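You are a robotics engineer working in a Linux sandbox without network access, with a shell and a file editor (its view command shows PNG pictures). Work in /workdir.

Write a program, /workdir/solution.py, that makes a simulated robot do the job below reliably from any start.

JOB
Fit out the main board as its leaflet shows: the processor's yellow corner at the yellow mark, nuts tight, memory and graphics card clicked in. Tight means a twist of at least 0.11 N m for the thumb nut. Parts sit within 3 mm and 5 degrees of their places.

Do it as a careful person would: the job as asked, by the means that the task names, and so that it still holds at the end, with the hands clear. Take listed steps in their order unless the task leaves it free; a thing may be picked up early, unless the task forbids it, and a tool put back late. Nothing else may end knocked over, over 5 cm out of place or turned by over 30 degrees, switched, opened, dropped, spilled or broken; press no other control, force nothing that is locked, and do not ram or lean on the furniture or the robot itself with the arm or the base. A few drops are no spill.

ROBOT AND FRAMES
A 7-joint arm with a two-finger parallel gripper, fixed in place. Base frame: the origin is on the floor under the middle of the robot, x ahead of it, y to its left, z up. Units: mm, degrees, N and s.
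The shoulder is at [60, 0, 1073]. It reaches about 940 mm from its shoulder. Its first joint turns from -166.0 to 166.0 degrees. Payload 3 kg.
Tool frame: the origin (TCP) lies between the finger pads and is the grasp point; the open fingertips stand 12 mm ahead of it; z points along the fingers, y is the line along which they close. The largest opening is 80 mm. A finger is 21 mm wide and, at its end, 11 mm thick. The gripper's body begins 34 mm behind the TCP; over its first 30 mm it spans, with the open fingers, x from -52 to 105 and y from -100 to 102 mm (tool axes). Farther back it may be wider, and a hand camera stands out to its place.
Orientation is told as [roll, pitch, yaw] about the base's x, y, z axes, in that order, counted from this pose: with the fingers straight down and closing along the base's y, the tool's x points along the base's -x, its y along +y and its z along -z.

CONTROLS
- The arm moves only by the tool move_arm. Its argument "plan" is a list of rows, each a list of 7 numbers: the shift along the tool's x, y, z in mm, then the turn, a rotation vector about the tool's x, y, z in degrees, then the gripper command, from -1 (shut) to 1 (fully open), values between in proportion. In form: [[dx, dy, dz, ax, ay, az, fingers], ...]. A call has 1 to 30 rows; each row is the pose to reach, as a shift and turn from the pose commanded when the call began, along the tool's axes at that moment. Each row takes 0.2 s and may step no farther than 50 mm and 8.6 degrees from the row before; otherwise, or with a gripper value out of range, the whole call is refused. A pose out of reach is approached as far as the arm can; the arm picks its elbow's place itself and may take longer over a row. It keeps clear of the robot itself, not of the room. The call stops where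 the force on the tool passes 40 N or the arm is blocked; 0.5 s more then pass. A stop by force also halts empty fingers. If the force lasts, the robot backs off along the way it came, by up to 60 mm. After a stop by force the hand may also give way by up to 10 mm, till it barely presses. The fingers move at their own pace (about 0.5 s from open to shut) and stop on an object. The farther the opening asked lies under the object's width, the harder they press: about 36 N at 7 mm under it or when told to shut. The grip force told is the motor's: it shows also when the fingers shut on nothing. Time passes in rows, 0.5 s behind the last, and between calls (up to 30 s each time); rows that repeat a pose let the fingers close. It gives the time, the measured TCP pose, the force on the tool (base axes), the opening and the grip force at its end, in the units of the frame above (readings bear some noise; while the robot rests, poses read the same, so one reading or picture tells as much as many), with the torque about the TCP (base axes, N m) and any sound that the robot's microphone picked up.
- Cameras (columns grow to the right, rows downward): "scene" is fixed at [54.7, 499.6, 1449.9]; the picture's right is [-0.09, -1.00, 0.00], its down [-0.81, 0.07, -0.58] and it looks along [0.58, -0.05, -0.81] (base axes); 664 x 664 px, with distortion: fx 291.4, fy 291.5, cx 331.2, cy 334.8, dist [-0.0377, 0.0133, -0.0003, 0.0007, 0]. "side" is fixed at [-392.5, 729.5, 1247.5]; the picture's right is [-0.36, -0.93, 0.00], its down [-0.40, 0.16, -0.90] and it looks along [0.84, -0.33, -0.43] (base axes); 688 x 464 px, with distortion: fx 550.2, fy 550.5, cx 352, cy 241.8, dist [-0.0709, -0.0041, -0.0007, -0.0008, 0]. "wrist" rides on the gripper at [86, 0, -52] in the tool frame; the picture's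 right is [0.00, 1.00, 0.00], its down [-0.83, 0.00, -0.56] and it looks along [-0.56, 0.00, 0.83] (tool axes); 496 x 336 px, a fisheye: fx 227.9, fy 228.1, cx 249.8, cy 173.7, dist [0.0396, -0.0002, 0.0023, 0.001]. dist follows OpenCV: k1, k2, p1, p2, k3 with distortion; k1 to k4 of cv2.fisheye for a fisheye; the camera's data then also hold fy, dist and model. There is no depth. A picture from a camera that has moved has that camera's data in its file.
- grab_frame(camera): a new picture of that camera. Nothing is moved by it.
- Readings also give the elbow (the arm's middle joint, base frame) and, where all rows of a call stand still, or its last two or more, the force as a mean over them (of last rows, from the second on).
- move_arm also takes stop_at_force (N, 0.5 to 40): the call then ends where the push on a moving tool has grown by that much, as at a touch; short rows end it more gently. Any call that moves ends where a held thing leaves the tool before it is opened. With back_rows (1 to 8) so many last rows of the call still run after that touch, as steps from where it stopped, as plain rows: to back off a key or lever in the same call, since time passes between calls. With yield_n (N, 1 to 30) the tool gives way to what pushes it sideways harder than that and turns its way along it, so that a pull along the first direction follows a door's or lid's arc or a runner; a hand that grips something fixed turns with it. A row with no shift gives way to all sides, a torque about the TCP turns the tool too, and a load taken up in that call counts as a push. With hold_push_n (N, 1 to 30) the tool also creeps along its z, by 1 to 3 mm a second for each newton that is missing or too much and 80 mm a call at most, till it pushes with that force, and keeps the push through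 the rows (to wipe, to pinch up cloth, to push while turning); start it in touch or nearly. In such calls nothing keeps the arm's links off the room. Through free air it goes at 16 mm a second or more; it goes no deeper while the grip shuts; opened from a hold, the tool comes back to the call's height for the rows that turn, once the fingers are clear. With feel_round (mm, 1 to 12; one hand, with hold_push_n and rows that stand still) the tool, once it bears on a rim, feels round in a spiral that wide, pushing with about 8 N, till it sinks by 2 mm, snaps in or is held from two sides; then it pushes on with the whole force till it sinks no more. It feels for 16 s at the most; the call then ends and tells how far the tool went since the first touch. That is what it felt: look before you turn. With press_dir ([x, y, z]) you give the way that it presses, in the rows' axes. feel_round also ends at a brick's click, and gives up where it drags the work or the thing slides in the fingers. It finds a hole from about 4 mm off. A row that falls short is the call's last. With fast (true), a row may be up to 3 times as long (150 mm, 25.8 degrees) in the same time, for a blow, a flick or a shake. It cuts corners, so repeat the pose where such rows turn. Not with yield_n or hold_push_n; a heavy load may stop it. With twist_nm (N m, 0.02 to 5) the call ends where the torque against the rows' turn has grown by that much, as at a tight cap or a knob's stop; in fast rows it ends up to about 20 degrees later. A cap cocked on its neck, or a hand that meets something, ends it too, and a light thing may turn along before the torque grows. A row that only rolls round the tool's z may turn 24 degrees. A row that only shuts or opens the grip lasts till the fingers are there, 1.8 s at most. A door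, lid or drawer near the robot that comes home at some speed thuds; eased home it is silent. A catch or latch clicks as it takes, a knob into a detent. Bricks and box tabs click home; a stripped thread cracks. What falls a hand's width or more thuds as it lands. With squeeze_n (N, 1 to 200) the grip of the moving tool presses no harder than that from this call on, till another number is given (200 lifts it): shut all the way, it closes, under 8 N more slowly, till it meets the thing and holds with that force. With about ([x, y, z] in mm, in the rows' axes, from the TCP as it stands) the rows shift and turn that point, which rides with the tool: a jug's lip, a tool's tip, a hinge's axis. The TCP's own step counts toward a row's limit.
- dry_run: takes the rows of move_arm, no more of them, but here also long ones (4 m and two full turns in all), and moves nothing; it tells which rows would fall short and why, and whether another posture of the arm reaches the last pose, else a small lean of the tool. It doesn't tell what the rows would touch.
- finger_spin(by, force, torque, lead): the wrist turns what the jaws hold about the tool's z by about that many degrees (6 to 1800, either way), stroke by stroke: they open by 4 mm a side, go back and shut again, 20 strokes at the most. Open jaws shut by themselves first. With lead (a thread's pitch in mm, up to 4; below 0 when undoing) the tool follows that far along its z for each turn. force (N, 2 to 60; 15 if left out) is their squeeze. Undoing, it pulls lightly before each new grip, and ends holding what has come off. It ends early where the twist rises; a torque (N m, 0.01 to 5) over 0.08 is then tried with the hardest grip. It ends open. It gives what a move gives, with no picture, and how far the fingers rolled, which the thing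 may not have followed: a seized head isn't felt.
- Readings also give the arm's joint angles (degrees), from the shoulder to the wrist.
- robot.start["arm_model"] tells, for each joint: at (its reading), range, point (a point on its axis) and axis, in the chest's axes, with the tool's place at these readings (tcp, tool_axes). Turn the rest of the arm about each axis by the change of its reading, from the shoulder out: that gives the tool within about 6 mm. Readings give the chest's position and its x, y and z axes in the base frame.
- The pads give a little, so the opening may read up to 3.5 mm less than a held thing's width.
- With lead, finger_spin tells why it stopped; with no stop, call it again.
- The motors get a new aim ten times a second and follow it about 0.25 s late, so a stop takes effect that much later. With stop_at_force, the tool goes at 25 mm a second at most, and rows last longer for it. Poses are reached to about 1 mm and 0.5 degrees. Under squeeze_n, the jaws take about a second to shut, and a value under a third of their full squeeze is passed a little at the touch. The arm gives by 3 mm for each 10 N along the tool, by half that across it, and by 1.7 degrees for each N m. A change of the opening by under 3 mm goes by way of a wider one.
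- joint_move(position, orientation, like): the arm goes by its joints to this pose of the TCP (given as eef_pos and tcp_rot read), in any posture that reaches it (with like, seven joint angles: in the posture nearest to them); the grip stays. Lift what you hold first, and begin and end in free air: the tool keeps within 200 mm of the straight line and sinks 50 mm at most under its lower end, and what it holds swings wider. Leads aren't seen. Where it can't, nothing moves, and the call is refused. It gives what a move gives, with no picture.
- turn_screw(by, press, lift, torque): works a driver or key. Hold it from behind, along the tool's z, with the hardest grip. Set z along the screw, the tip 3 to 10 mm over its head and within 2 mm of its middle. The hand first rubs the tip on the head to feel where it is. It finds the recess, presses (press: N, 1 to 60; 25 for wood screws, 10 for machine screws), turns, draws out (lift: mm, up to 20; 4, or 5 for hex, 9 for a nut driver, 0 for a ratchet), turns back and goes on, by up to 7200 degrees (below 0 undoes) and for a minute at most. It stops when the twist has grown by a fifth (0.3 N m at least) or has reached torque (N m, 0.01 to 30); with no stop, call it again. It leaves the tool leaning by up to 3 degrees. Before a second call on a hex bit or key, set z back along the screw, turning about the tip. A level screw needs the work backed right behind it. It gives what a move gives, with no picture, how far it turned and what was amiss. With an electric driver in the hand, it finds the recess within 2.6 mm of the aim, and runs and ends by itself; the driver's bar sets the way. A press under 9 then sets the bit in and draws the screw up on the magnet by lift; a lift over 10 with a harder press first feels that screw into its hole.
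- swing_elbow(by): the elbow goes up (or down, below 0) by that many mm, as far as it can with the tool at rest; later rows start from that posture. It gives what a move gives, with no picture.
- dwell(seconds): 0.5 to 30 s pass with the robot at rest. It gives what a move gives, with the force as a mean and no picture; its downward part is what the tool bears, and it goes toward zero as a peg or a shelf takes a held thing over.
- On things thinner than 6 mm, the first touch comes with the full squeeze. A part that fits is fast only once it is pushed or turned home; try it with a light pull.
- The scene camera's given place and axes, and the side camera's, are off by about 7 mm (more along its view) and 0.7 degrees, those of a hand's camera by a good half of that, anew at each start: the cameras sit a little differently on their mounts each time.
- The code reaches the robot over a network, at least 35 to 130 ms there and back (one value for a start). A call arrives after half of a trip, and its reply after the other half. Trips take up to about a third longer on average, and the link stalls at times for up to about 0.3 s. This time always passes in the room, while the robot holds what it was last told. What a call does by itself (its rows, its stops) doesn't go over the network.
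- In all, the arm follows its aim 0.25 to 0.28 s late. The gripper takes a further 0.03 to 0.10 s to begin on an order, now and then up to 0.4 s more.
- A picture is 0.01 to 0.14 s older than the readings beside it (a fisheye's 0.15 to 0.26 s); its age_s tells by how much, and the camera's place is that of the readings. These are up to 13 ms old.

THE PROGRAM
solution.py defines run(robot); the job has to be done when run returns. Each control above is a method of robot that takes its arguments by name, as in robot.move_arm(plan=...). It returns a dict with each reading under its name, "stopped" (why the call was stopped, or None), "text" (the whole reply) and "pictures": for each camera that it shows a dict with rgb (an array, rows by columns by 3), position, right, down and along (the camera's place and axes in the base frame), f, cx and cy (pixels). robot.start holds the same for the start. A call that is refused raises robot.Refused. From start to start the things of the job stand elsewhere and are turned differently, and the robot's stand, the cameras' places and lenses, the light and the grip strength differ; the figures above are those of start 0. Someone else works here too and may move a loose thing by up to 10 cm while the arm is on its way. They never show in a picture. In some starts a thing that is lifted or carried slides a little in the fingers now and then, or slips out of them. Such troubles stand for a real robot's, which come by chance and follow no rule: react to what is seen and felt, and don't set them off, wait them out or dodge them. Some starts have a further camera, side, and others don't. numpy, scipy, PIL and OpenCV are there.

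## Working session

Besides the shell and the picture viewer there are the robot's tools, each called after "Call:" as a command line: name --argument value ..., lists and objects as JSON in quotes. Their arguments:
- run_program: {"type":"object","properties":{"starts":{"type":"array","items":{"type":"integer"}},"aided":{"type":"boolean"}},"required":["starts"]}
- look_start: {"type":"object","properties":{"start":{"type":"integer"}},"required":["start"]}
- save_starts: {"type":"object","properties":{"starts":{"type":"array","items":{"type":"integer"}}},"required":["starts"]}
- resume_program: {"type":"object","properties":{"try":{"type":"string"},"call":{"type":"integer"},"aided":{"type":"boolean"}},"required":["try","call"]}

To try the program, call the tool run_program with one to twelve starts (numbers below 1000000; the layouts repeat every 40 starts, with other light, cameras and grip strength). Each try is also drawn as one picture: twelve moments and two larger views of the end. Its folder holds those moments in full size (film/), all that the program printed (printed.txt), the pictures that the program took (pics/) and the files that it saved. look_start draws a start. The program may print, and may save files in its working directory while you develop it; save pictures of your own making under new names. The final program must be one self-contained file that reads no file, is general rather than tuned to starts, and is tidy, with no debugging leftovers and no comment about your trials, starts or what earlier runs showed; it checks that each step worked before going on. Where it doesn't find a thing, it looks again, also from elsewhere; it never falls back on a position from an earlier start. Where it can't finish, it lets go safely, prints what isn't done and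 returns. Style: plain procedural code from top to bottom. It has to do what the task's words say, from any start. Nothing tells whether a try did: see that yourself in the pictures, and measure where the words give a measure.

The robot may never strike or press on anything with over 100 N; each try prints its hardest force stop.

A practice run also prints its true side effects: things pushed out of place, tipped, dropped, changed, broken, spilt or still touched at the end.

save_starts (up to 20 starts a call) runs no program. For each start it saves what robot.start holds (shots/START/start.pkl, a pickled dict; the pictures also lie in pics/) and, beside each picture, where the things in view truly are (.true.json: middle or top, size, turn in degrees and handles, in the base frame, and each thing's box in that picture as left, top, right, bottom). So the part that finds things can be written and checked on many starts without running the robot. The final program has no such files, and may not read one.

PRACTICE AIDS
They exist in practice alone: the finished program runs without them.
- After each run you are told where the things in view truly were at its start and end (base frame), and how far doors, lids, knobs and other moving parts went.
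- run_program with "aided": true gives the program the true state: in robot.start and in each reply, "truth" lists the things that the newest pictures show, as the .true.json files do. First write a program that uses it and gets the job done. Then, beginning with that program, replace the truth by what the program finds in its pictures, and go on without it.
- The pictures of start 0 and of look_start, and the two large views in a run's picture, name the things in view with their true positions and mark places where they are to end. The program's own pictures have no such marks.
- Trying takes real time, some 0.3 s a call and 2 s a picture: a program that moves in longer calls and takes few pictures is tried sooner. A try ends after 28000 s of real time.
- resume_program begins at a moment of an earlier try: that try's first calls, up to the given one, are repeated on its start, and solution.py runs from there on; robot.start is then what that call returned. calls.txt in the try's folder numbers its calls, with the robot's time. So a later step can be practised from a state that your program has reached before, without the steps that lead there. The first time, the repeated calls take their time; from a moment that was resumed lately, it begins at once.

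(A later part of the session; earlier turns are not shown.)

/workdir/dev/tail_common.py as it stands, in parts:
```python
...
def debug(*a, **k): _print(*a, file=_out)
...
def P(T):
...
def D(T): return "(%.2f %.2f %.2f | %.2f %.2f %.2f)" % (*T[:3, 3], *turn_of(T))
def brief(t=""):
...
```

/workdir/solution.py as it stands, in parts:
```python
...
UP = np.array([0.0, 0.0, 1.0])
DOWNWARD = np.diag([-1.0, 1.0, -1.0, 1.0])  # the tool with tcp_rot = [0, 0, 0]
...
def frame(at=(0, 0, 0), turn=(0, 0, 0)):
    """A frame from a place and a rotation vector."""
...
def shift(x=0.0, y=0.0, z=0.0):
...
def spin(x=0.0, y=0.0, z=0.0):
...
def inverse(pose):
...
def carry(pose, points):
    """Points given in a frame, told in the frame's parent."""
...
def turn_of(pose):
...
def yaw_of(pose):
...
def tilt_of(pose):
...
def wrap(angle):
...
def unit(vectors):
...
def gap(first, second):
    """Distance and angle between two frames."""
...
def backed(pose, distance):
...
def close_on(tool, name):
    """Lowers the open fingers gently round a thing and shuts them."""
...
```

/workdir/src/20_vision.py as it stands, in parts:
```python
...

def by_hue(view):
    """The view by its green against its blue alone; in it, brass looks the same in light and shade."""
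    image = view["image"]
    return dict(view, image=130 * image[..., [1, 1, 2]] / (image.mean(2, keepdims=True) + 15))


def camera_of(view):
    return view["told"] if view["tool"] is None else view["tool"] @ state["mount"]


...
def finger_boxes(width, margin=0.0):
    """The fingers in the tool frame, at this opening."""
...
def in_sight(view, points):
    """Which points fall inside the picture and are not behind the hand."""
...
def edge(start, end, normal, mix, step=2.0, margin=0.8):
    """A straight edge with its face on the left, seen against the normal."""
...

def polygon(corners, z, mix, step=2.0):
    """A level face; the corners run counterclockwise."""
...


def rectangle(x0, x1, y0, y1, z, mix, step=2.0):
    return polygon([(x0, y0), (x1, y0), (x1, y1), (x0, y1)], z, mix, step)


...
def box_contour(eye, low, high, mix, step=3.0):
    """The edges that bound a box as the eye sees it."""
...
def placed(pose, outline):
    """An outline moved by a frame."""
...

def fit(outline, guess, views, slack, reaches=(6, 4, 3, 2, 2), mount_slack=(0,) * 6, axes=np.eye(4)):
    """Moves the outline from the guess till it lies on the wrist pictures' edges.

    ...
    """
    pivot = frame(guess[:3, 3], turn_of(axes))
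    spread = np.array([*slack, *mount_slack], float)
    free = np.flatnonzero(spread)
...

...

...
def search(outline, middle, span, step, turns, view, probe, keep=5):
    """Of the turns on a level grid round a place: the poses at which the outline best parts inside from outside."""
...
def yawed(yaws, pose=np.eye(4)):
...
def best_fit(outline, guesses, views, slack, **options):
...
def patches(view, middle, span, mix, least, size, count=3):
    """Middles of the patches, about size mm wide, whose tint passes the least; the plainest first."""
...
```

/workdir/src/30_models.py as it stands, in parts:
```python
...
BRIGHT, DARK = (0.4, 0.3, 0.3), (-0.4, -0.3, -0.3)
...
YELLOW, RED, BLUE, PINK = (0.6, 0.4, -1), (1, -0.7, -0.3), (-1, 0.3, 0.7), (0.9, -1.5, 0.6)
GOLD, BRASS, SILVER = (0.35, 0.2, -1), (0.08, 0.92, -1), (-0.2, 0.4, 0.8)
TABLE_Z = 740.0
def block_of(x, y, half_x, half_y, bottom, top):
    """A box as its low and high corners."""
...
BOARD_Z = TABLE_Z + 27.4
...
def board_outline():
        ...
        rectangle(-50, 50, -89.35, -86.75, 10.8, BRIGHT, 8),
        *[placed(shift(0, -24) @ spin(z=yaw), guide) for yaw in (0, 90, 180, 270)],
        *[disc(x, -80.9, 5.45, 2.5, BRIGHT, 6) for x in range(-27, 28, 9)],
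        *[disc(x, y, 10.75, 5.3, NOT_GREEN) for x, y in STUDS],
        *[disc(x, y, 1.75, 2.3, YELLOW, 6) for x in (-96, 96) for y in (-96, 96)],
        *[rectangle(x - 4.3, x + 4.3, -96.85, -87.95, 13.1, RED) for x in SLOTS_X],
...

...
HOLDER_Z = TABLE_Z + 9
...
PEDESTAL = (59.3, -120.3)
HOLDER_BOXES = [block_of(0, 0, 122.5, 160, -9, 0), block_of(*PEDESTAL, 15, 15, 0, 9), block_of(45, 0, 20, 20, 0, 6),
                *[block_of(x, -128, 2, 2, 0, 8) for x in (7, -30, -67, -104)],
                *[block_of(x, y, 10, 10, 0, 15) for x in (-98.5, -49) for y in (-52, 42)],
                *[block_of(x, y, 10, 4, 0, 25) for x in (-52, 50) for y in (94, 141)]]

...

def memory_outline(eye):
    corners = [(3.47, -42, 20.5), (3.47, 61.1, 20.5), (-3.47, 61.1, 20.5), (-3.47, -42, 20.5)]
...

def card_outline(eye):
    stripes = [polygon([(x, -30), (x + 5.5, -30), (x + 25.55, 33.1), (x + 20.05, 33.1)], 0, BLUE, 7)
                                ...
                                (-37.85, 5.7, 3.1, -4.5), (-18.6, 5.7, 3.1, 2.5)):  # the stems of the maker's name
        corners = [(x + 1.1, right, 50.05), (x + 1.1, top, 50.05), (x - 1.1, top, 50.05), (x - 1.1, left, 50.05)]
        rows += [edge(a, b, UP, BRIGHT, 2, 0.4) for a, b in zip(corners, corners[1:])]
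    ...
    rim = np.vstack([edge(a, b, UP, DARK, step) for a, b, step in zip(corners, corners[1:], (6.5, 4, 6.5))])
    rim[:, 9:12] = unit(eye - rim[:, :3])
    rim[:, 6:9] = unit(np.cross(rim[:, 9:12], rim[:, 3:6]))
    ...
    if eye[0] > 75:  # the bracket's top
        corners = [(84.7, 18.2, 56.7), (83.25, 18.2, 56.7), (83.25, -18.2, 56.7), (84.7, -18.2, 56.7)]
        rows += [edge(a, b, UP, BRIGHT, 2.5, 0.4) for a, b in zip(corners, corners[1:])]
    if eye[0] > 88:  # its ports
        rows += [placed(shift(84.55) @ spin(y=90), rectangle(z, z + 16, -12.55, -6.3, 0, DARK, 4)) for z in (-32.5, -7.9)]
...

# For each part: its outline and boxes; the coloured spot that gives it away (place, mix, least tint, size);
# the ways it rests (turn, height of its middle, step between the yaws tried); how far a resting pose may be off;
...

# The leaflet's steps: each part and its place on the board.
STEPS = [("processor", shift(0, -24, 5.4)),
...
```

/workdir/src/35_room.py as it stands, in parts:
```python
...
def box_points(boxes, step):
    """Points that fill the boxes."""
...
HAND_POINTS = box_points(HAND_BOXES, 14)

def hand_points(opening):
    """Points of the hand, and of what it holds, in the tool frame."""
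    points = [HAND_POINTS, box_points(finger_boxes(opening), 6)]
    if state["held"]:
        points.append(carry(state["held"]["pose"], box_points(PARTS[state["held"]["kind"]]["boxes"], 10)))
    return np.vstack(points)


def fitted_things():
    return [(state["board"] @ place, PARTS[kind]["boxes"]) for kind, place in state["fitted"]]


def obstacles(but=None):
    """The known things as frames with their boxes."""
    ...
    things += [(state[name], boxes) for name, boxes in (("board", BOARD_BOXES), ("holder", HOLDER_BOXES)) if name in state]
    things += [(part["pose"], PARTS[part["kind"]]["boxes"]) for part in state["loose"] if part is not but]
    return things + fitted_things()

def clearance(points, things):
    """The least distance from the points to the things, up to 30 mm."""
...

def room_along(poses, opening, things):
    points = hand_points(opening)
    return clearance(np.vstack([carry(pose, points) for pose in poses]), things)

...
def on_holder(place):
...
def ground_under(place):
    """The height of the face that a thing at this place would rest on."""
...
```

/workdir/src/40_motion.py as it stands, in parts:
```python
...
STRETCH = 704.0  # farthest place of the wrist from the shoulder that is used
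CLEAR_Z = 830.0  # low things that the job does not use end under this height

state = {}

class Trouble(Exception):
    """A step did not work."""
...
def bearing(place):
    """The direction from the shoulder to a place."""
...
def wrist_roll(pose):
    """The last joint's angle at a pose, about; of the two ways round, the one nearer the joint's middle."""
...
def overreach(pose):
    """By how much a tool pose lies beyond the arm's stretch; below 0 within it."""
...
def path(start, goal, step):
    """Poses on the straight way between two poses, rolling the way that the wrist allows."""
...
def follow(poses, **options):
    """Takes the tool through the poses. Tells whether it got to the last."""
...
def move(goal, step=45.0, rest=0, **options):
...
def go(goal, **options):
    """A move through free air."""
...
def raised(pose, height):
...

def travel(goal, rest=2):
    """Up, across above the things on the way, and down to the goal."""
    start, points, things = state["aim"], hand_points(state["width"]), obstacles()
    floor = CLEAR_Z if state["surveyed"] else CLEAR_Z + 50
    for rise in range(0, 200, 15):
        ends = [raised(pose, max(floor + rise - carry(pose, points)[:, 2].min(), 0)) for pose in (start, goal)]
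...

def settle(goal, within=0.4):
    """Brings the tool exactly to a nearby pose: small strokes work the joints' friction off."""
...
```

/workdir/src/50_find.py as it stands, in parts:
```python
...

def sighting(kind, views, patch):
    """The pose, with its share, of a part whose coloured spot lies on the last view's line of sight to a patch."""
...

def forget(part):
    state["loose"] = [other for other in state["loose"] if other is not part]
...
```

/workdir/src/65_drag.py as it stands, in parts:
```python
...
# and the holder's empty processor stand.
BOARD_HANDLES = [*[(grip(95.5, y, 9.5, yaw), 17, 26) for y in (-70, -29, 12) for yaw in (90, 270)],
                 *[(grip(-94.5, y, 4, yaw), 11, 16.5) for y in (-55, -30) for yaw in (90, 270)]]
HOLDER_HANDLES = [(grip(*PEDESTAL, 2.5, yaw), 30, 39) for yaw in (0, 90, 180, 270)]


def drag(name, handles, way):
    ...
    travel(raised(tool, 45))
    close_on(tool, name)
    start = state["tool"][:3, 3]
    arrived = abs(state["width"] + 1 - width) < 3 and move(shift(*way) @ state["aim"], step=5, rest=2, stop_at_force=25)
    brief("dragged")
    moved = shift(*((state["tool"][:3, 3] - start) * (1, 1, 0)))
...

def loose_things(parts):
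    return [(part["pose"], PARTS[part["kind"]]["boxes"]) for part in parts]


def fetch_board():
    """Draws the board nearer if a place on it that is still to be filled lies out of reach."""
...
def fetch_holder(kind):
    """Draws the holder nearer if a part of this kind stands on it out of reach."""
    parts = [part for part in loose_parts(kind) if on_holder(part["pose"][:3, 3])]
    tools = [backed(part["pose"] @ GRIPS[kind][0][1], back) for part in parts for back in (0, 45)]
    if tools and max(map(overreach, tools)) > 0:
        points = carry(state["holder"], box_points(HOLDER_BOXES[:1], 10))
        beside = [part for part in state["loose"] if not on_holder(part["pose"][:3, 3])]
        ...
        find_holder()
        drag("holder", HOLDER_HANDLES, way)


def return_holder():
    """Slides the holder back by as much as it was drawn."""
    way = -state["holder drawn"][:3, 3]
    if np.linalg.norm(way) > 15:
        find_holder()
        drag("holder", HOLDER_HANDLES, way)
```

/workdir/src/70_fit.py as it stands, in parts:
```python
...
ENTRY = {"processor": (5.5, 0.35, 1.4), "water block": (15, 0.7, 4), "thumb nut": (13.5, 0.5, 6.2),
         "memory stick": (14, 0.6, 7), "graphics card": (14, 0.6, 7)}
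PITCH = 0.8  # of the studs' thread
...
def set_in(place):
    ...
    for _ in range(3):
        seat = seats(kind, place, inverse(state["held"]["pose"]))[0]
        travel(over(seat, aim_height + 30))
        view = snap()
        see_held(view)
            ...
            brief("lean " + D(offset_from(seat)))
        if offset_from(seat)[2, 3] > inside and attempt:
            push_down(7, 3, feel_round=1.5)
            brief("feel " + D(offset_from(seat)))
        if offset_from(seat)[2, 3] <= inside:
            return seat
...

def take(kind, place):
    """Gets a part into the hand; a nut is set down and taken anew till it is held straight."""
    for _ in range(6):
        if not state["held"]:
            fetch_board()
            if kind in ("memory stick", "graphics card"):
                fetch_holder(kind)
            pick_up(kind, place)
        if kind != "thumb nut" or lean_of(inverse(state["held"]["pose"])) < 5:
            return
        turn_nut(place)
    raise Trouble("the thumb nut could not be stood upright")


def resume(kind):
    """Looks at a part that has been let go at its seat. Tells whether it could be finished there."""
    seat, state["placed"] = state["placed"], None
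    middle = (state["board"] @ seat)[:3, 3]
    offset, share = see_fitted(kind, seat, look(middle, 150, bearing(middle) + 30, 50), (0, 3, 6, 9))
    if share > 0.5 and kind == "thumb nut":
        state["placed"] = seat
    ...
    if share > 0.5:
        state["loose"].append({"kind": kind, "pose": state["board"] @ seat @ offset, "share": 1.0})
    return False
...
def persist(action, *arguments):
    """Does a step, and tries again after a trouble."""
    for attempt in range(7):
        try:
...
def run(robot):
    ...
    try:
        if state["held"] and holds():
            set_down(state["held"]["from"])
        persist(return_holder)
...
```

View /tmp/m.png

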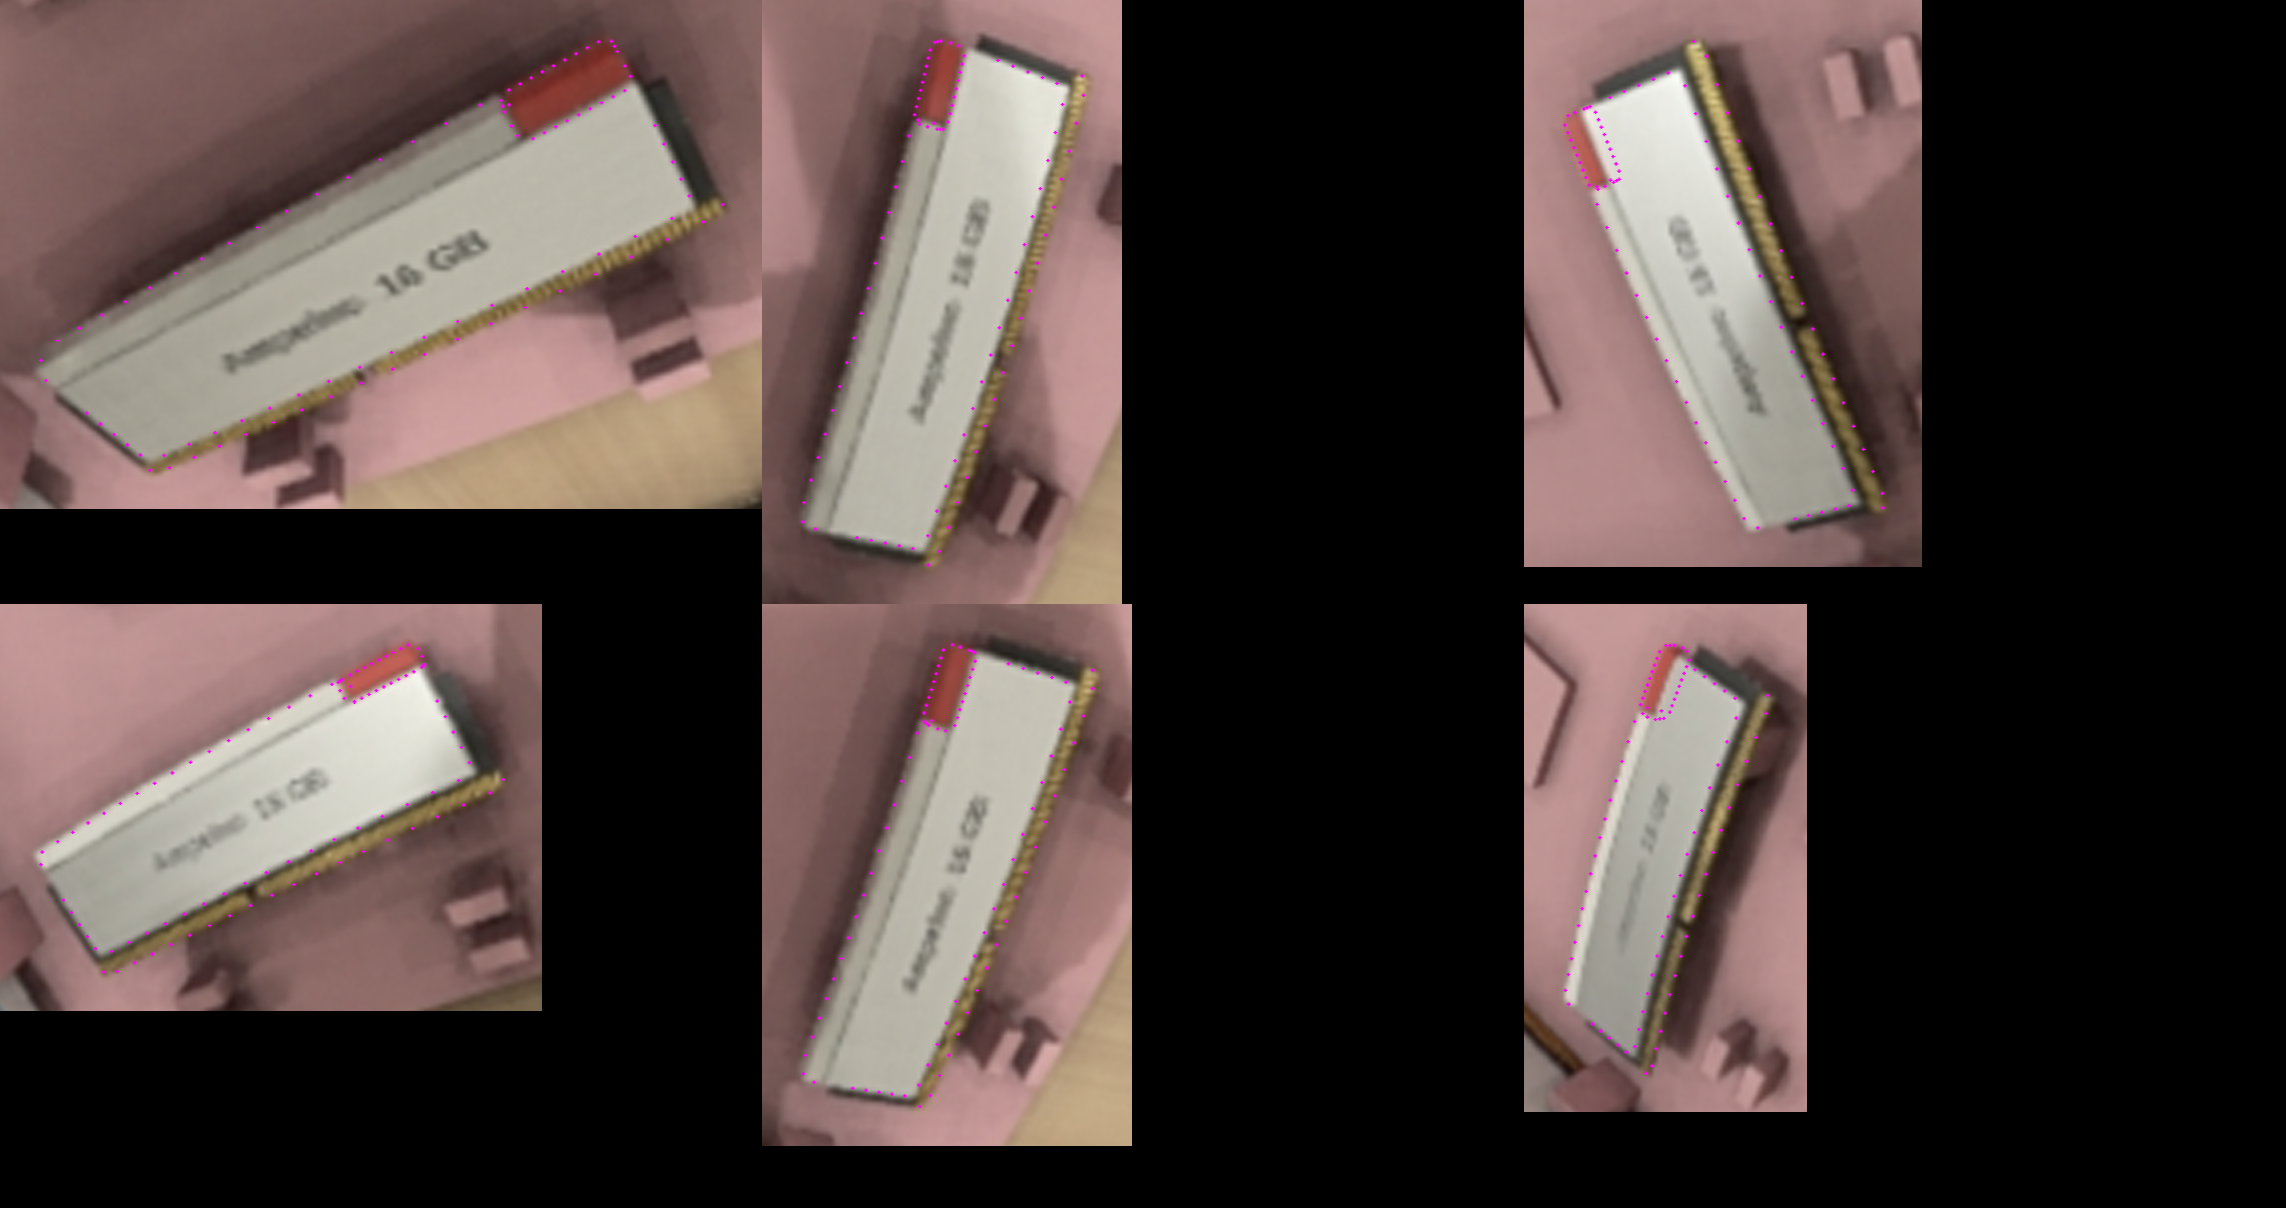

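```bash
cd /workdir && cp -r src /tmp/src_020 && python - <<'E'
def sub(f,*pairs):
    s=open(f).read()
    for a,b in pairs:
        assert s.count(a)==1,(f,a,s.count(a)); s=s.replace(a,b)
    open(f,'w').write(s)
def between(f,a,b,new):
    s=open(f).read(); i=s.index(a); j=s.index(b,i) if b else len(s); open(f,'w').write(s[:i]+new+s[j:])
open('/workdir/dev/ed.py','w').write('''def sub(f,*pairs):
    f='/workdir/src/'+f; s=open(f).read()
    for a,b in pairs:
        assert s.count(a)==1,(f,a,s.count(a)); s=s.replace(a,b)
    open(f,'w').write(s)
def between(f,a,b,new):
    f='/workdir/src/'+f; s=open(f).read(); i=s.index(a); j=s.index(b,i) if b else len(s); open(f,'w').write(s[:i]+new+s[j:])
''')
between('src/20_vision.py','def by_hue(view):','def camera_of','''def by_hue(view):
    """The view by its yellowness alone; in it, brass looks the same in light and shade."""
    image = view["image"]
    yellow = image[..., :2].min(2)
    return dict(view, image=130 * np.dstack([yellow, yellow, image[..., 2]]) / (image.mean(2, keepdims=True) + 15))


''')
sub('src/20_vision.py',
 ("mount_slack=(0,) * 6, axes=np.eye(4)):","mount_slack=(0,) * 6, axes=None):"),
 ("    pivot = frame(guess[:3, 3], turn_of(axes))\n","    pivot = shift(*guess[:3, 3]) if axes is None else axes\n"))
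between('src/30_models.py','def memory_outline(eye):','def card_outline','''def stick_face(side):
    """A frame in a memory stick: x along it, y toward its top, z out of the face on that side."""
    return spin(y=90 * side) @ spin(z=90 * side)


def memory_outline(eye):
    side = 1 if eye[0] > 0 else -1
    cap = box_contour(eye, (-3.48, -61.1, 15.2), (3.48, -42.1, 20.5), RED, 1.2)
    cap[cap[:, 2] < 15.3, 0] = 3.48 * side
    if abs(unit(eye)[0]) < 0.62:
        return np.vstack([cap, chain([(3.47, -42), (3.47, 61.1), (-3.47, 61.1), (-3.47, -42)], 20.5, SILVER, (4, 1, 4))])
    bar = box_contour(eye, (-3.48, -42, 15.2), (3.48, 61.1, 20.5), SILVER, 6)
    face = np.vstack([chain([(-61.2, 9), (-61.2, -13.6), (61.2, -13.6), (61.2, 9)], 3.4, BRIGHT, (4, 7, 4)),
                      chain([(-66.2, -16.5), (-66.2, -20.1), (66.2, -20.1), (66.2, -16.5)], 0.65, GOLD, (2, 7, 2))])
    return np.vstack([cap[::2], bar[bar[:, 2] > 17], placed(stick_face(side), face)])


''')
between('src/20_vision.py','def polygon(','def rectangle','''def chain(corners, z, mix, steps, margin=0.8):
    """Edges of a level face, from corner to corner counterclockwise."""
    return np.vstack([edge((*a, z), (*b, z), UP, mix, step, margin) for a, b, step in zip(corners, corners[1:], steps)])


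def polygon(corners, z, mix, step=2.0):
    return chain([*corners, corners[0]], z, mix, [step] * len(corners))


''')
between('src/30_models.py','        corners = [(x + 1.1, right, 50.05)','    rim[:, 9:12]','''        rows += [chain([(x + 1.1, right), (x + 1.1, top), (x - 1.1, top), (x - 1.1, left)], 50.05, BRIGHT, (2, 2, 2), 0.4),
                 chain([(x - 1.1, -5.2), (x + 1.1, -5.2)], 50.05, BRIGHT, (2,))]
    rim = chain([(80, 15.35), (-84.1, 15.35), (-84.1, -15.35), (80, -15.35)], 46.8, DARK, (6.5, 4, 6.5))
''')
between('src/30_models.py','        corners = [(84.7, 18.2, 56.7)','    if eye[0] > 88','''        rows.append(chain([(84.7, 18.2), (83.25, 18.2), (83.25, -18.2), (84.7, -18.2)], 56.7, BRIGHT, (2, 2.5, 2), 0.4))
''')
between('src/30_models.py','# For each part: its outline and boxes',"# The leaflet's steps",'''def tipped(angle, height, yaw_step):
    return [(frame(turn=angle * np.array(axis)), height, yaw_step) for axis in ((1, 0, 0), (-1, 0, 0), (0, 1, 0), (0, -1, 0))]


# For each part: its outline and boxes; the coloured spot that gives it away (place, mix, least tint, size);
# the ways it rests (turn, height of its middle, step between the yaws tried) and how far such a pose may be off;
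# the ways it may lie after a fall; and the places that the holder has for it.
PARTS = {
    "processor": {
        "outline": processor_outline, "boxes": [block_of(0, 0, 20, 20, -2, 2)],
        "spot": ((-13.2, -13.2, 2.6), GOLD, 0.14, 10), "rests": [(spin(), 7, 6)], "slack": (5, 5, 5, 1, 1, 5),
        "falls": [(spin(), 16, 6), *tipped(18, 9, 6)], "homes": [(*PEDESTAL, 11)]},
    "water block": {
        "outline": cooler_outline,
        "boxes": [block_of(0, 0, 25, 25, -12, 10),
                  *[block_of(x * k, y * k, 7, 7, -9, -7) for x in (-1, 1) for y in (-1, 1) for k in (30, 39)]],
        "spot": ((0, 0, 10), BLUE, 0.12, 44), "rests": [(spin(), 16, 6)], "slack": (6, 6, 6, 6, 6, 6),
        "falls": [(spin(), 30, 6), *tipped(18, 24, 6)], "homes": [(45, 0, 18)]},
    "thumb nut": {
        "outline": nut_outline, "boxes": [block_of(0, 0, 7, 7, 1, 13), block_of(0, 0, 4.5, 4.5, -13, 1)],
        "spot": ((0, 0, 3), BRASS, 0.42, 20),
        "rests": [(spin(), 13, 360), (spin(x=180), 13, 360), (spin(x=90), 8, 20)], "slack": (4, 4, 0.5, 0.5, 0.5, 10),
        "falls": [(spin(x=tilt), height, 20) for tilt, height in ((30, 14), (65, 12), (90, 16), (115, 11))], "homes": []},
    "memory stick": {
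        "outline": memory_outline, "boxes": [block_of(0, 0, 3.3, 66.5, -20.5, 20.5)],
        "spot": ((0, -51.7, 18), PINK, 0.62, 14), "rests": [(spin(), 20.5, 2)], "slack": (4, 4, 0.7, 0.3, 0.3, 4),
        "falls": [(spin(), 32, 3), *[(spin(x=pitch) @ spin(y=side * tilt), height, 3) for side in (-1, 1)
                                     for pitch, tilt, height in ((0, 90, 4), (0, 90, 19), (0, 60, 13), (0, 30, 20),
                                                                 (13, 85, 17), (-13, 85, 17))]],
        "homes": [(-47.5, -5, 20.5), (-97.5, -5, 20.5)]},
    "graphics card": {
        "outline": card_outline, "boxes": [block_of(-1, 0, 86, 18.5, -56, 50), block_of(84, 0, 1, 18.5, 50, 57)],
        "spot": ((-47, -18.5, 4), BLUE, 0.12, 34), "rests": [(spin(), 56, 4)], "slack": (8, 8, 2, 2, 1, 5),
        "falls": [(spin(), 66, 4)], "homes": [(3, 117.8, 56.4)]},
}
FALLEN_SLACK = (8, 8, 8, 12, 12, 8)

''')
sub('src/30_models.py',
 ("*[block_of(x, y, 10, 10, 0, 15) for x in (-98.5, -49) for y in (-52, 42)]","*[block_of(x, y, 10.5, 8.5, 0, 15) for x in (-97.5, -47.5) for y in (-51, 39)]"),
 ("*[block_of(x, y, 10, 4, 0, 25) for x in (-52, 50) for y in (94, 141)]","*[block_of(x, y, 10, 4, 0, 30) for x in (-52, 50) for y in (94, 141)]"))
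between('src/35_room.py','def hand_points(opening):','def fitted_things','''def hand_points(opening):
    """Points of the hand in the tool frame."""
    return np.vstack([HAND_POINTS, box_points(finger_boxes(opening), 6)])


def moving_points():
    """Points of the hand as it is now, and of what it holds."""
    held, points = state["held"], hand_points(state["width"])
    return np.vstack([points, carry(held["pose"], box_points(PARTS[held["kind"]]["boxes"], 10))]) if held else points


''')
sub('src/35_room.py',("""def room_along(poses, opening, things):
    points = hand_points(opening)
""","def room_along(poses, points, things):\n"))
between('src/40_motion.py','def travel(goal','def settle','''def too_low(pose, points):
    """By how much the hand, or what it carries between holder and board, is lower than is safe among unknown things."""
    floor = CLEAR_Z if state["surveyed"] else CLEAR_Z + 50
    lowest = carry(pose, points)[:, 2].min() + (CLEAR_Z - CARRY_Z if state["held"] else 0)
    return floor - min(lowest, carry(pose, HAND_POINTS)[:, 2].min())


def travel(goal, rest=2):
    """Up, across above the things on the way, and down to the goal."""
    start, points, things = state["aim"], moving_points(), obstacles()
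    for rise in range(0, 200, 10):
        ends = [raised(pose, max(too_low(pose, points) + rise, 0)) for pose in (start, goal)]
        across = [within_reach(pose) for pose in path(*ends, 28)[:-1]] + ends[1:]
        if room_along(across, points, things) > 14:
            break
    if not follow(path(start, ends[0], 30) + across + path(ends[1], goal, 30) + [goal] * rest):
        raise Trouble("the arm was stopped on its way")


''')
sub('src/40_motion.py',
 ("CLEAR_Z = 830.0  # low things that the job does not use end under this height\n","CLEAR_Z = 830.0  # low things that the job does not use end under this height\nCARRY_Z = 803.0  # and those next to the holder under this\n"),
 ("""hand_points(state["width"]), obstacles()
    floor = CLEAR_Z if state["surveyed"] else CLEAR_Z + 50
    while carry(pose, points)[:, 2].min() < floor or""","""moving_points(), obstacles()
    while too_low(pose, points) > 0 or"""))
between('src/50_find.py','def sighting(','def forget(','''def resting_guesses(kind, rests, view, patch):
    """Likely poses of a part that rests in one of these ways with its coloured spot on the line of sight to a patch."""
    spot, _, _, size = PARTS[kind]["spot"]
    eye = camera_of(view)[:3, 3]
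    levels = [BOARD_Z, *(HOLDER_Z + high[2] for _, high in HOLDER_BOXES[1:3]), HOLDER_Z, TABLE_Z]
    guesses = []
    for turn, height, yaw_step in rests:
        rise = height + carry(turn, spot)[2]
        places = [eye + (patch - eye) * (z + rise - eye[2]) / (patch[2] - eye[2]) for z in levels]
        place = min(places, key=lambda place: abs(ground_under(place) + rise - place[2]))
        turns = yawed(range(0, 360, yaw_step), turn @ shift(*-np.array(spot)))
        guesses += search(PARTS[kind]["outline"], place, 0.4 * size, max(size / 10, 2), turns, view, 1.5,
                          1 if len(rests) > 1 else 2)
    return guesses


def sighting(kind, views, patch):
    """The part whose coloured spot shows at a patch of the last view: at rest as usual, or else fallen."""
    model, views = PARTS[kind], plainest(kind, views)
    pose, share = best_fit(model["outline"], resting_guesses(kind, model["rests"], views[-1], patch), views, model["slack"])
    part = {"kind": kind, "pose": pose, "share": share, "slack": model["slack"]}
    if share < 0.72:
        pose, share = best_fit(model["outline"], resting_guesses(kind, model["falls"], views[-1], patch), views,
                               FALLEN_SLACK, reaches=(9, 7, 5, 3, 2, 2))
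        if share > part["share"] + 0.06:
            part.update(pose=pose, share=share - 0.04, slack=FALLEN_SLACK)
    return part


def hints(kind, view, middle, span, count):
    """Places where a part's coloured spot may show: on the holder's places for it, then on patches of its colour."""
    spot, mix, least, size = PARTS[kind]["spot"]
    for home in PARTS[kind]["homes"]:
        place = carry(state["holder"] @ shift(*home), [spot])
        if np.linalg.norm(place - middle) < span and in_sight(view, place).all():
            yield place[0]
    yield from patches(plainest(kind, [view])[0], middle, span, mix, least, size, count)


def remember(kind, view, patch):
    """Notes the loose part that shows at a patch, unless it is a fitted one, a known mistake or known better."""
    eye = camera_of(view)[:3, 3]
    fitted = [carry(state["board"] @ place, PARTS[kind]["spot"][0]) for other, place in state["fitted"] if other == kind]
    mistaken = [place for other, place in state["empty"] if other == kind]
    if any(np.linalg.norm(np.cross(place - eye, unit(patch - eye))) < 10 for place in fitted + mistaken):
        return
    seen = sighting(kind, [view], patch)
    same = [part for part in state["loose"] if part["kind"] == kind and gap(part["pose"], seen["pose"])[0] < 14]
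    if seen["share"] > 0.5 and not same:
        state["loose"].append(seen)
    elif same and seen["share"] > same[0]["share"]:
        same[0].update(seen)


def expect(kind, pose):
    """Notes a loose part where it has been left."""
    state["loose"].append({"kind": kind, "pose": pose, "share": 1.0, "slack": FALLEN_SLACK})


''')
E
cat > src/60_handle.py <<'E'


# ---------------------------------------------------------------- picking up

def grip(x, y, z, yaw, pitch=0.0):
    """The tool in a part's frame: its fingertips' middle at a place, its fingers pointing down the part's z."""
    return shift(x, y, z) @ spin(z=yaw) @ spin(y=pitch) @ DOWNWARD @ shift(z=-12)


def lean_of(tool):
    return tilt_of(tool @ DOWNWARD)


def strain(pose):
    """A cost for tool poses at or beyond the arm's limits."""
    return 10 * max(overreach(pose), 0) + 3 * max(abs(wrist_roll(pose) + 45) - 150, 0)


def awkwardness(tool):
    """A cost for coming down to a tool pose, whatever stands in the way."""
    return strain(tool) + strain(raised(tool, 45)) + abs(wrist_roll(tool) + 20) / 30 + lean_of(tool) / 2


def crowding(tool, opening, things):
    """A cost for coming down to a tool pose close by things, or where the hand has met something before."""
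    room = room_along([raised(tool, height) for height in (0, 12, 30)], hand_points(opening), things)
    met = [other for other in state["met"] if gap(other, tool)[0] < 10 and abs(other[:3, 1] @ tool[:3, 1]) > 0.9
           and other[2, 3] > tool[2, 3] - 2]
    return 4 * max(7 - room, 0) + 100 * max(0.5 - room, 0) + 30 * len(met)


def cheapest(options, extra):
    """The least total cost of options (cost, choice) with a further cost that is slow to tell, and its choice."""
    best = np.inf, None
    for cost, choice in sorted(options, key=lambda option: option[0]):
        if cost < best[0]:
            best = min(best, (cost + extra(choice), choice), key=lambda option: option[0])
    return best


def nut_grips():
    """By the head, from above at best; a nut held otherwise is set down and taken anew, once or twice."""
    forms = [(0, 0, 0, 12), (12, 0, 0, 7), (30, 0, 0, 1),  # cost, pitch, the head beside the pads' middle, its depth
             *[(cost, k * pitch, 0, depth) for pitch in (7, 11, 15, 20, 27) for k in (-1, 1)
               for cost, depth in ((45, 8), (60, 1))],
             (45, -42, 5, 2), (90, -135, 5, 0), (90, 160, 0, 1),
             *[(110 + abs(side) + 8 - 2 * depth, 90, side, depth) for side in (0, -7, 7) for depth in (2, 4)],
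             *[(120, k * pitch, 0, 2) for pitch in (60, 75, 105, 120) for k in (-1, 1)]]
    heads = [(cost, shift(z=7) @ spin(y=pitch) @ DOWNWARD @ shift(side, 0, depth - 12), 15)
             for cost, pitch, side, depth in forms]
    ends = [(125 + abs(side), spin(x=90) @ grip(side, 0, -3, yaw), 26) for side in (0, -6, 6) for yaw in (0, 180)]
    return [(cost, spin(z=yaw) @ holding, width) for cost, holding, width in heads + ends for yaw in range(0, 360, 15)]


def stick_grips():
    """From above; a leaning stick with one pad at its top and the other's tip on its face; a flat one by its edges."""
    grips = [(cost + z, grip(0, 0, z, yaw), 7) for cost, yaw in ((0, 90), (20, 270)) for z in (0.5, 6)]
    for side in (-1, 1):
        for slant in range(10, 66, 3):
            sine, cosine = np.sin(np.radians(slant)), np.cos(np.radians(slant))
            depth = min(31 * cosine - 7 * sine, 18)
            width = (7 + depth * sine) / cosine
            corner = shift(3.5 * side, 0, 20.5) @ spin(y=-side * slant)
            grips += [(50 + slant / 3 + 6 * max(slant - 58, 0), corner @ grip(-side * width / 2, 0, -depth, yaw), width)
                      for yaw in (90, 270)]
        grips += [(150 + abs(x) / 2 - 2 * depth, stick_face(side) @ grip(x, 0, -depth, yaw, pitch), 41)
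                  for x in (0, -20, 20) for depth, pitch in ((2.6, 0), (9, 0), (0.5, -12), (0.5, 12)) for yaw in (0, 180)]
    return grips


# The ways to hold each part: a cost, the tool in the part's frame, and the width between the fingers.
GRIPS = {
    "processor": [(cost, grip(0, 0, z, yaw), 40) for cost, z in ((0, -1.5), (20, -0.5)) for yaw in (0, 90, 180, 270)],
    "water block": [(cost + abs(pitch) / 3, grip(0, 0, z + abs(pitch) / 4, yaw, pitch), 50)
                    for cost, z in ((0, -7), (10, -3)) for pitch in (0, -8, 8, -16, 16) for yaw in (0, 90, 180, 270)],
    "thumb nut": nut_grips(),
    "memory stick": stick_grips(),
    "graphics card": [(0, grip(-8, 0, 24, 0), 37), (20, grip(8, 0, 24, 180), 37)],
}


def ready(kind, holding):
    """Tells whether a part can be fitted in this grip."""
    return kind == "water block" or lean_of(holding) < 5


def seats(kind, place, holding):
    """The part's possible frames on the board, each with a cost for this grip."""
    yaws = {"water block": (0, 180), "thumb nut": range(0, 360, 15)}.get(kind, (0,))
    return [(awkwardness(state["board"] @ place @ spin(z=yaw) @ holding), place @ spin(z=yaw)) for yaw in yaws]


def bystanders(place):
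    """Beside the holder, things that the job does not use may stand close to a part."""
    x, y, _ = carry(inverse(state["holder"]), place)
    beside = abs(x) > 122.5 and ground_under(place) == TABLE_Z
    return [(state["holder"], [block_of(x + np.sign(x) * 122, y, 100, 200, -9, 49)])] if beside else []


def plan_grasp(part, place):
    """The best grip for a loose part: its cost, and the tool in the part's frame with the width and the opening."""
    kind, pose, things = part["kind"], part["pose"], obstacles(but=part)
    unknown = bystanders(pose[:3, 3])

    def extra(choice):
        holding, _, opening = choice
        cost = crowding(pose @ holding, opening, things)
        cost += np.clip(-8 * room_along([pose @ holding], hand_points(opening), unknown), 0, 50)
        if kind != "thumb nut" and ready(kind, holding):
            cost += min(seat_cost for seat_cost, _ in seats(kind, place, holding))
        return cost

    options = []
    for cost, holding, width in GRIPS[kind]:
        tool = pose @ holding
        if lean_of(tool) < 53 and abs(tool[2, 1]) < (0.14 if kind == "thumb nut" else 0.5):
            cost += awkwardness(tool)
            options += [(cost, (holding, width, width + 12)), (cost + 20, (holding, width, width + 6))]
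    return cheapest(options, extra)


def see_again(part, views):
    """Brings a loose part's pose up to date from close pictures. Tells by how much it changed."""
    kind, before = part["kind"], part["pose"]
    spot, mix, least, size = PARTS[kind]["spot"]
    pose, share = fit(PARTS[kind]["outline"], before, plainest(kind, views), part["slack"], (8, 5, 3, 2, 2))
    found = [dict(part, pose=pose, share=share + (0.03 if part["slack"] == PARTS[kind]["slack"] else -0.04))]
    if share < 0.65 or kind == "thumb nut":
        near = patches(plainest(kind, views)[-1], carry(before, spot), 25, mix, least, size, 1)
        found += [sighting(kind, views, patch) for patch in [carry(before, spot), *near]]
    seen = max(found, key=lambda option: option["share"])
    debug("see", kind, P(seen["pose"]), [round(f["share"], 2) for f in found], "fallen" * (seen["slack"] == FALLEN_SLACK))
    if seen["share"] < 0.52:
        forget(part)
        if seen["share"] < 0.42 and len(views) == 1:
            state["empty"].append((kind, carry(before, spot)))
        raise Trouble(f"the {kind} is no longer where it was seen")
    part.update(seen)
    return gap(before, part["pose"])


def see_held(view):
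    """Brings the held part's pose in the hand up to date from a picture; it may have slid since it was gripped."""
    held, tool = state["held"], view["tool"]
    outline = PARTS[held["kind"]]["outline"]
    pose, share = fit(outline, tool @ held["gripped"], [view], (0.4, 0.7, 0.4, 0.5, 0.3, 0.7), (4, 3, 2, 2), axes=tool)
    if share < 0.85 * held["share"]:
        slid = [raised(tool @ held["gripped"], z) for z in np.arange(-15, 6, 2.5)]
        other = best_fit(outline, slid, [view], (0.6, 0.7, 2, 0.7, 2, 0.7), reaches=(5, 4, 3, 2, 2), axes=tool)
        debug("slid?", round(share, 2), round(other[1], 2))
        if other[1] > share + 0.12:
            pose, share = other
            held["gripped"] = inverse(tool) @ pose
    debug("held", D(inverse(tool) @ pose @ inverse(held["pose"])), round(share, 2))
    if share < 0.4 or not holds():
        raise Trouble(f"the {held['kind']} is not seen in the hand")
    held.update(pose=inverse(tool) @ pose, share=max(share, 0.75))


def hold(part, width):
    """Notes that the fingers have shut on a part."""
    gripped = inverse(state["tool"]) @ part["pose"]
    state["held"] = {"kind": part["kind"], "pose": gripped, "gripped": gripped, "width": width, "share": 0.85,
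                     "from": part["pose"], "troubles": 0}
    brief("shut")
    if not holds():
        raise Trouble(f"the fingers missed the {part['kind']}")


def holds():
    """Tells whether the fingers stand as wide as the held part is."""
    return abs(state["width"] + 1 - state["held"]["width"]) < 3


def reach_round(tool, name):
    """Lowers the open fingers gently round a thing."""
    settle(raised(tool, 40), 1.2)
    if not move(raised(tool, 1), step=4, stop_at_force=6) and state["tool"][2, 3] > tool[2, 3] + 1.5:
        state["met"].append(tool)
        raise Trouble(f"the hand met something on its way to the {name}")
    settle(tool, 0.6)


def scoop(part):
    """Squeezes a leaning memory stick lightly while the hand rises, till it stands upright between the pads."""
    along = np.sign(part["pose"][:3, 1] @ state["tool"][:3, 0])
    set_fingers(0, squeeze_n=4)
    for _ in range(10):
        brief("scoop")
        if state["width"] > 8.5:
            move(raised(state["aim"], 3), step=1, rest=2)
    set_fingers(0, squeeze_n=200)
    hold(dict(part, pose=state["tool"] @ inverse(grip(0, 0, 12, -90 * along))), 7)
    state["held"]["loosely"] = True


def pick_up(kind, place):
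    """Takes a loose part of this kind and lifts it clear."""
    part = min(loose_parts(kind), key=lambda part: plan_grasp(part, place)[0] + 300 * (part["share"] < SURE))
    middle, yaw = part["pose"][:3, 3], bearing(part["pose"][:3, 3])
    if kind in ("memory stick", "graphics card"):
        yaw = yaw_of(part["pose"]) + (90 if kind == "memory stick" else 0)
    views = [look(middle, 150, yaw + (-55 if wrap(yaw - bearing(middle)) > 0 else 55), 50)]
    see_again(part, views)
    for _ in range(3):
        cost, choice = plan_grasp(part, place)
        if cost > 400:
            raise Trouble(f"the {kind} cannot be reached where it lies")
        holding, width, opening = choice
        debug("grasp", kind, round(cost), D(holding), "w %.0f %.0f" % (width, opening), "tool", P(part["pose"] @ holding @ DOWNWARD))
        set_fingers(opening)
        travel(raised(part["pose"] @ holding, 45))
        views.append(snap())
        if np.less(see_again(part, views), (4, 8)).all():
            break
    reach_round(part["pose"] @ holding, kind)
    forget(part)
    if kind == "memory stick" and 5 < lean_of(holding) < 70:
        scoop(part)
    else:
        set_fingers(0)
        hold(part, width)
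    go(raised(state["aim"], 25), step=6, rest=2)


# ---------------------------------------------------------------- setting down and taking anew

def let_go(opening=None):
    """Opens the fingers a little and draws them up."""
    state["held"] = None
    set_fingers(opening or state["width"] + 8)
    go(raised(state["aim"], 45), step=15, rest=2)


def touch_down(tool, margin):
    """Lowers the held part till it touches, which is expected within a margin of this tool pose."""
    travel(raised(tool, margin + 20))
    if move(raised(tool, margin), step=4, stop_at_force=5):
        settle(raised(tool, margin), 1.0)
        move(raised(tool, -margin), step=1.2, stop_at_force=3)
    brief("touch down " + D(inverse(tool) @ state["tool"]))
    if not holds():
        raise Trouble(f"the {state['held']['kind']} has left the hand")


def set_down(pose, rest):
    """Leaves the held part at a pose, from which it is expected to come to a rest."""
    kind = state["held"]["kind"]
    touch_down(pose @ inverse(state["held"]["pose"]), 8)
    let_go()
    expect(kind, rest)


def cheapest_stand(poses, extra=lambda pose: 0):
    """Of poses on the holder for the held part, the one that suits the hand and keeps clear of the loose parts."""
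    held, things = state["held"], obstacles()
    points = box_points(PARTS[held["kind"]]["boxes"], 8)

    def further(pose):
        room = clearance(carry(pose, points), loose_things(state["loose"]))
        return crowding(pose @ inverse(held["pose"]), held["width"] + 8, things) + 10 * max(18 - room, 0) + extra(pose)

    return cheapest([(awkwardness(pose @ inverse(held["pose"])), pose) for pose in poses], further)[1]


def nut_rise(pose):
    """How high a nut's middle lies over its lowest point."""
    return max(radius * np.hypot(*pose[:2, 2]) - z * pose[2, 2] for z, radius in ((-13, 5), (1, 7.9), (13, 7.9)))


def settled_nut(pose):
    """The pose in which a nut comes to rest when it is let go."""
    heading = np.degrees(np.arctan2(pose[1, 2], pose[0, 2]))
    rest = frame(pose[:3, 3], (0, 0, heading)) @ spin(y=0 if tilt_of(pose) < 20 else 90 if tilt_of(pose) < 140 else 180)
    return raised(rest, nut_rise(rest) - nut_rise(pose))


def turn_nut(place):
    """Sets a nut that is held aslant down on the holder: upright if the hand can lean that far, else on its side."""
    held = state["held"]["pose"]
    askew = np.degrees(np.arctan2(-held[0, 2], -held[2, 2])) if abs(held[1, 2]) < 0.7 else 90
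    upright = abs(askew) < 50
    lean = -np.clip(askew, -39, 39) if upright else np.sign(askew) * np.clip(abs(askew), 90, 110) - askew
    spots = ([(*PEDESTAL, 9), (45, 0, 6)] if upright else []) + [(x, y, 0) for x in (15, 90) for y in (-75, -50)]
    turns = yawed(range(0, 360, 20), spin(y=lean) @ DOWNWARD @ frame(turn=turn_of(held)))
    poses = [raised(shift(*carry(state["holder"], spot)) @ turn, nut_rise(turn)) for spot in spots for turn in turns]
    pose = cheapest_stand(poses, lambda pose: 0 if upright else
                          plan_grasp({"kind": "thumb nut", "pose": settled_nut(pose)}, place)[0])
    debug("turn nut", round(askew), round(lean), P(pose), "tool", P(pose @ inverse(held) @ DOWNWARD))
    set_down(pose, settled_nut(pose))


def lean_stick():
    """Lays a flat memory stick half over a pair of the holder's clips, so that it tips into the gap beside them."""
    find_holder()
    flat = spin(y=-90 * np.sign(-state["held"]["pose"][2, 0]))
    gaps = [state["holder"] @ shift(-72.5, -6) @ spin(z=yaw) @ spin(z=90 - 90 * flat[0, 2]) for yaw in (0, 180)]
    poses = [place @ shift(8.5, 0, 18.5) @ spin(z=90 - 90 * flat[0, 2]) @ flat for place in gaps]
    aside = [state["holder"] @ shift(95, -30, 3.5) @ spin(z=yaw) @ flat for yaw in (0, 180)]
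    pose = cheapest_stand(poses + aside, lambda pose: 100 * (pose[2, 3] < HOLDER_Z + 10))
    debug("lean stick", D(inverse(state["holder"]) @ pose))
    tipped_over = raised(pose, -6) @ spin(y=-30 * flat[0, 2])
    set_down(pose, tipped_over if pose[2, 3] > HOLDER_Z + 10 else pose)


def grip_anew():
    """Stands the held memory stick on the holder, where it keeps upright between the loosened pads, and grips it anew."""
    yaw = 90 if state["held"]["pose"][0, 1] < 0 else 270
    pose = cheapest_stand([state["holder"] @ shift(x, -40, 20.5) @ spin(z=turn) for x in (0, 95) for turn in (0, 180)])
    tool = pose @ grip(0, 0, 0.5, yaw)
    touch_down(tool, 16)
    state["held"] = None
    set_fingers(9.5)
    settle(tool, 0.6)
    set_fingers(0)
    pose, share = fit(memory_outline, pose, [snap()], (5, 0.5, 0.4, 0.5, 0.3, 0.7), (10, 7, 5, 3, 2, 2), axes=state["tool"])
    debug("anew", D(inverse(tool) @ pose), round(share, 2))
    hold({"kind": "memory stick", "pose": pose}, 7)
    go(raised(state["aim"], 25), step=6, rest=2)
E
cat > /tmp/e.py <<'E'
exec(open('/workdir/dev/ed.py').read())
sub('65_drag.py',
 ("for yaw in (0, 90, 180, 270)]\n\n\ndef drag(name, handles, way):","for yaw in (90, 270)]\n\n\ndef drag(name, handles, way, lift=0.0):"),
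 ('''    close_on(tool, name)
    start = state["tool"][:3, 3]
    arrived = abs(state["width"] + 1 - width) < 3 and move(shift(*way) @ state["aim"], step=5, rest=2, stop_at_force=25)
''','''    reach_round(tool, name)
    set_fingers(0)
    start, aim = state["tool"][:3, 3], state["aim"]
    slide = [raised(aim, lift), *path(raised(aim, lift), raised(shift(*way) @ aim, lift), 5), *[shift(*way) @ aim] * 3]
    arrived = abs(state["width"] + 1 - width) < 3 and follow(slide, stop_at_force=25)
'''),
 ('''def loose_things(parts):
    return [(part["pose"], PARTS[part["kind"]]["boxes"]) for part in parts]


''',''),
 ('''    parts = [part for part in loose_parts(kind) if on_holder(part["pose"][:3, 3])]
    tools = [backed(part["pose"] @ GRIPS[kind][0][1], back) for part in parts for back in (0, 45)]
''','''    parts = [part for part in loose_parts(kind) if on_holder(part["pose"][:3, 3])]
    poses = [part["pose"] if tilt_of(part["pose"]) < 10 else shift(*part["pose"][:3, 3]) @ shift(z=-10) for part in parts]
    tools = [raised(pose @ GRIPS[kind][0][1], height) for pose in poses for height in (0, 45)]
'''),
 ('"""Slides the holder back by as much as it was drawn."""','"""Slides the holder back by as much as it was drawn, with its front lifted over the table\'s edge."""'),
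 ('''        drag("holder", HOLDER_HANDLES, way)

\n''' if False else '''np.linalg.norm(way) > 15:
        find_holder()
        drag("holder", HOLDER_HANDLES, way)''','''np.linalg.norm(way) > 15:
        find_holder()
        drag("holder", HOLDER_HANDLES, way, 6)'''))
sub('35_room.py',('''def obstacles(but=None):''','''def loose_things(parts):
    return [(part["pose"], PARTS[part["kind"]]["boxes"]) for part in parts]


def obstacles(but=None):'''),
 ('''    things += [(part["pose"], PARTS[part["kind"]]["boxes"]) for part in state["loose"] if part is not but]
    return things + fitted_things()''','''    return things + loose_things(part for part in state["loose"] if part is not but) + fitted_things()'''))
sub('70_fit.py',
 ('"graphics card": (14, 0.6, 7)','"graphics card": (14, 0.5, 2.5)'),
 ('''        seat = seats(kind, place, inverse(state["held"]["pose"]))[0]
        travel(over(seat, aim_height + 30))
''','''        seat = cheapest(seats(kind, place, inverse(state["held"]["pose"])),
                        lambda seat: crowding(over(seat, 4), state["width"] + 9, obstacles()))[1]
        travel(over(seat, aim_height + 18))
'''),
 ('''        if offset_from(seat)[2, 3] > inside and attempt:''','''        if offset_from(seat)[2, 3] > inside and attempt and not state["clicked"]:'''),
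 ('''        if offset_from(seat)[2, 3] <= inside:''','''        if offset_from(seat)[2, 3] <= inside or state["clicked"]:'''),
 ('''        state["loose"].append({"kind": kind, "pose": state["board"] @ seat @ offset, "share": 1.0})''','''        expect(kind, state["board"] @ seat @ offset)'''),
 ('''        if state["held"] and holds():
            set_down(state["held"]["from"])''','''        if state["held"] and holds():
            set_down(state["held"]["from"], state["held"]["from"])'''),
 ('for attempt in range(7):','for attempt in range(10):'))
between('70_fit.py','def take(kind','def resume','''def take(kind, place):
    """Gets a part into the hand; it is set down and taken anew till it is held as it has to be."""
    for _ in range(8):
        if not state["held"]:
            fetch_board()
            if kind in ("memory stick", "graphics card"):
                fetch_holder(kind)
            pick_up(kind, place)
        if "loosely" in state["held"]:
            grip_anew()
        if ready(kind, inverse(state["held"]["gripped"])):
            return
        if kind == "thumb nut":
            turn_nut(place)
        else:
            lean_stick()
    raise Trouble(f"the {kind} could not be stood upright")


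''')
E
python /tmp/e.py && ./build.sh dev/tail_common.py && python -c "
import ast;ast.parse(open('solution.py').read())" && python -m pyflakes solution.py 2>/dev/null | head
```

```text
(no output)
```

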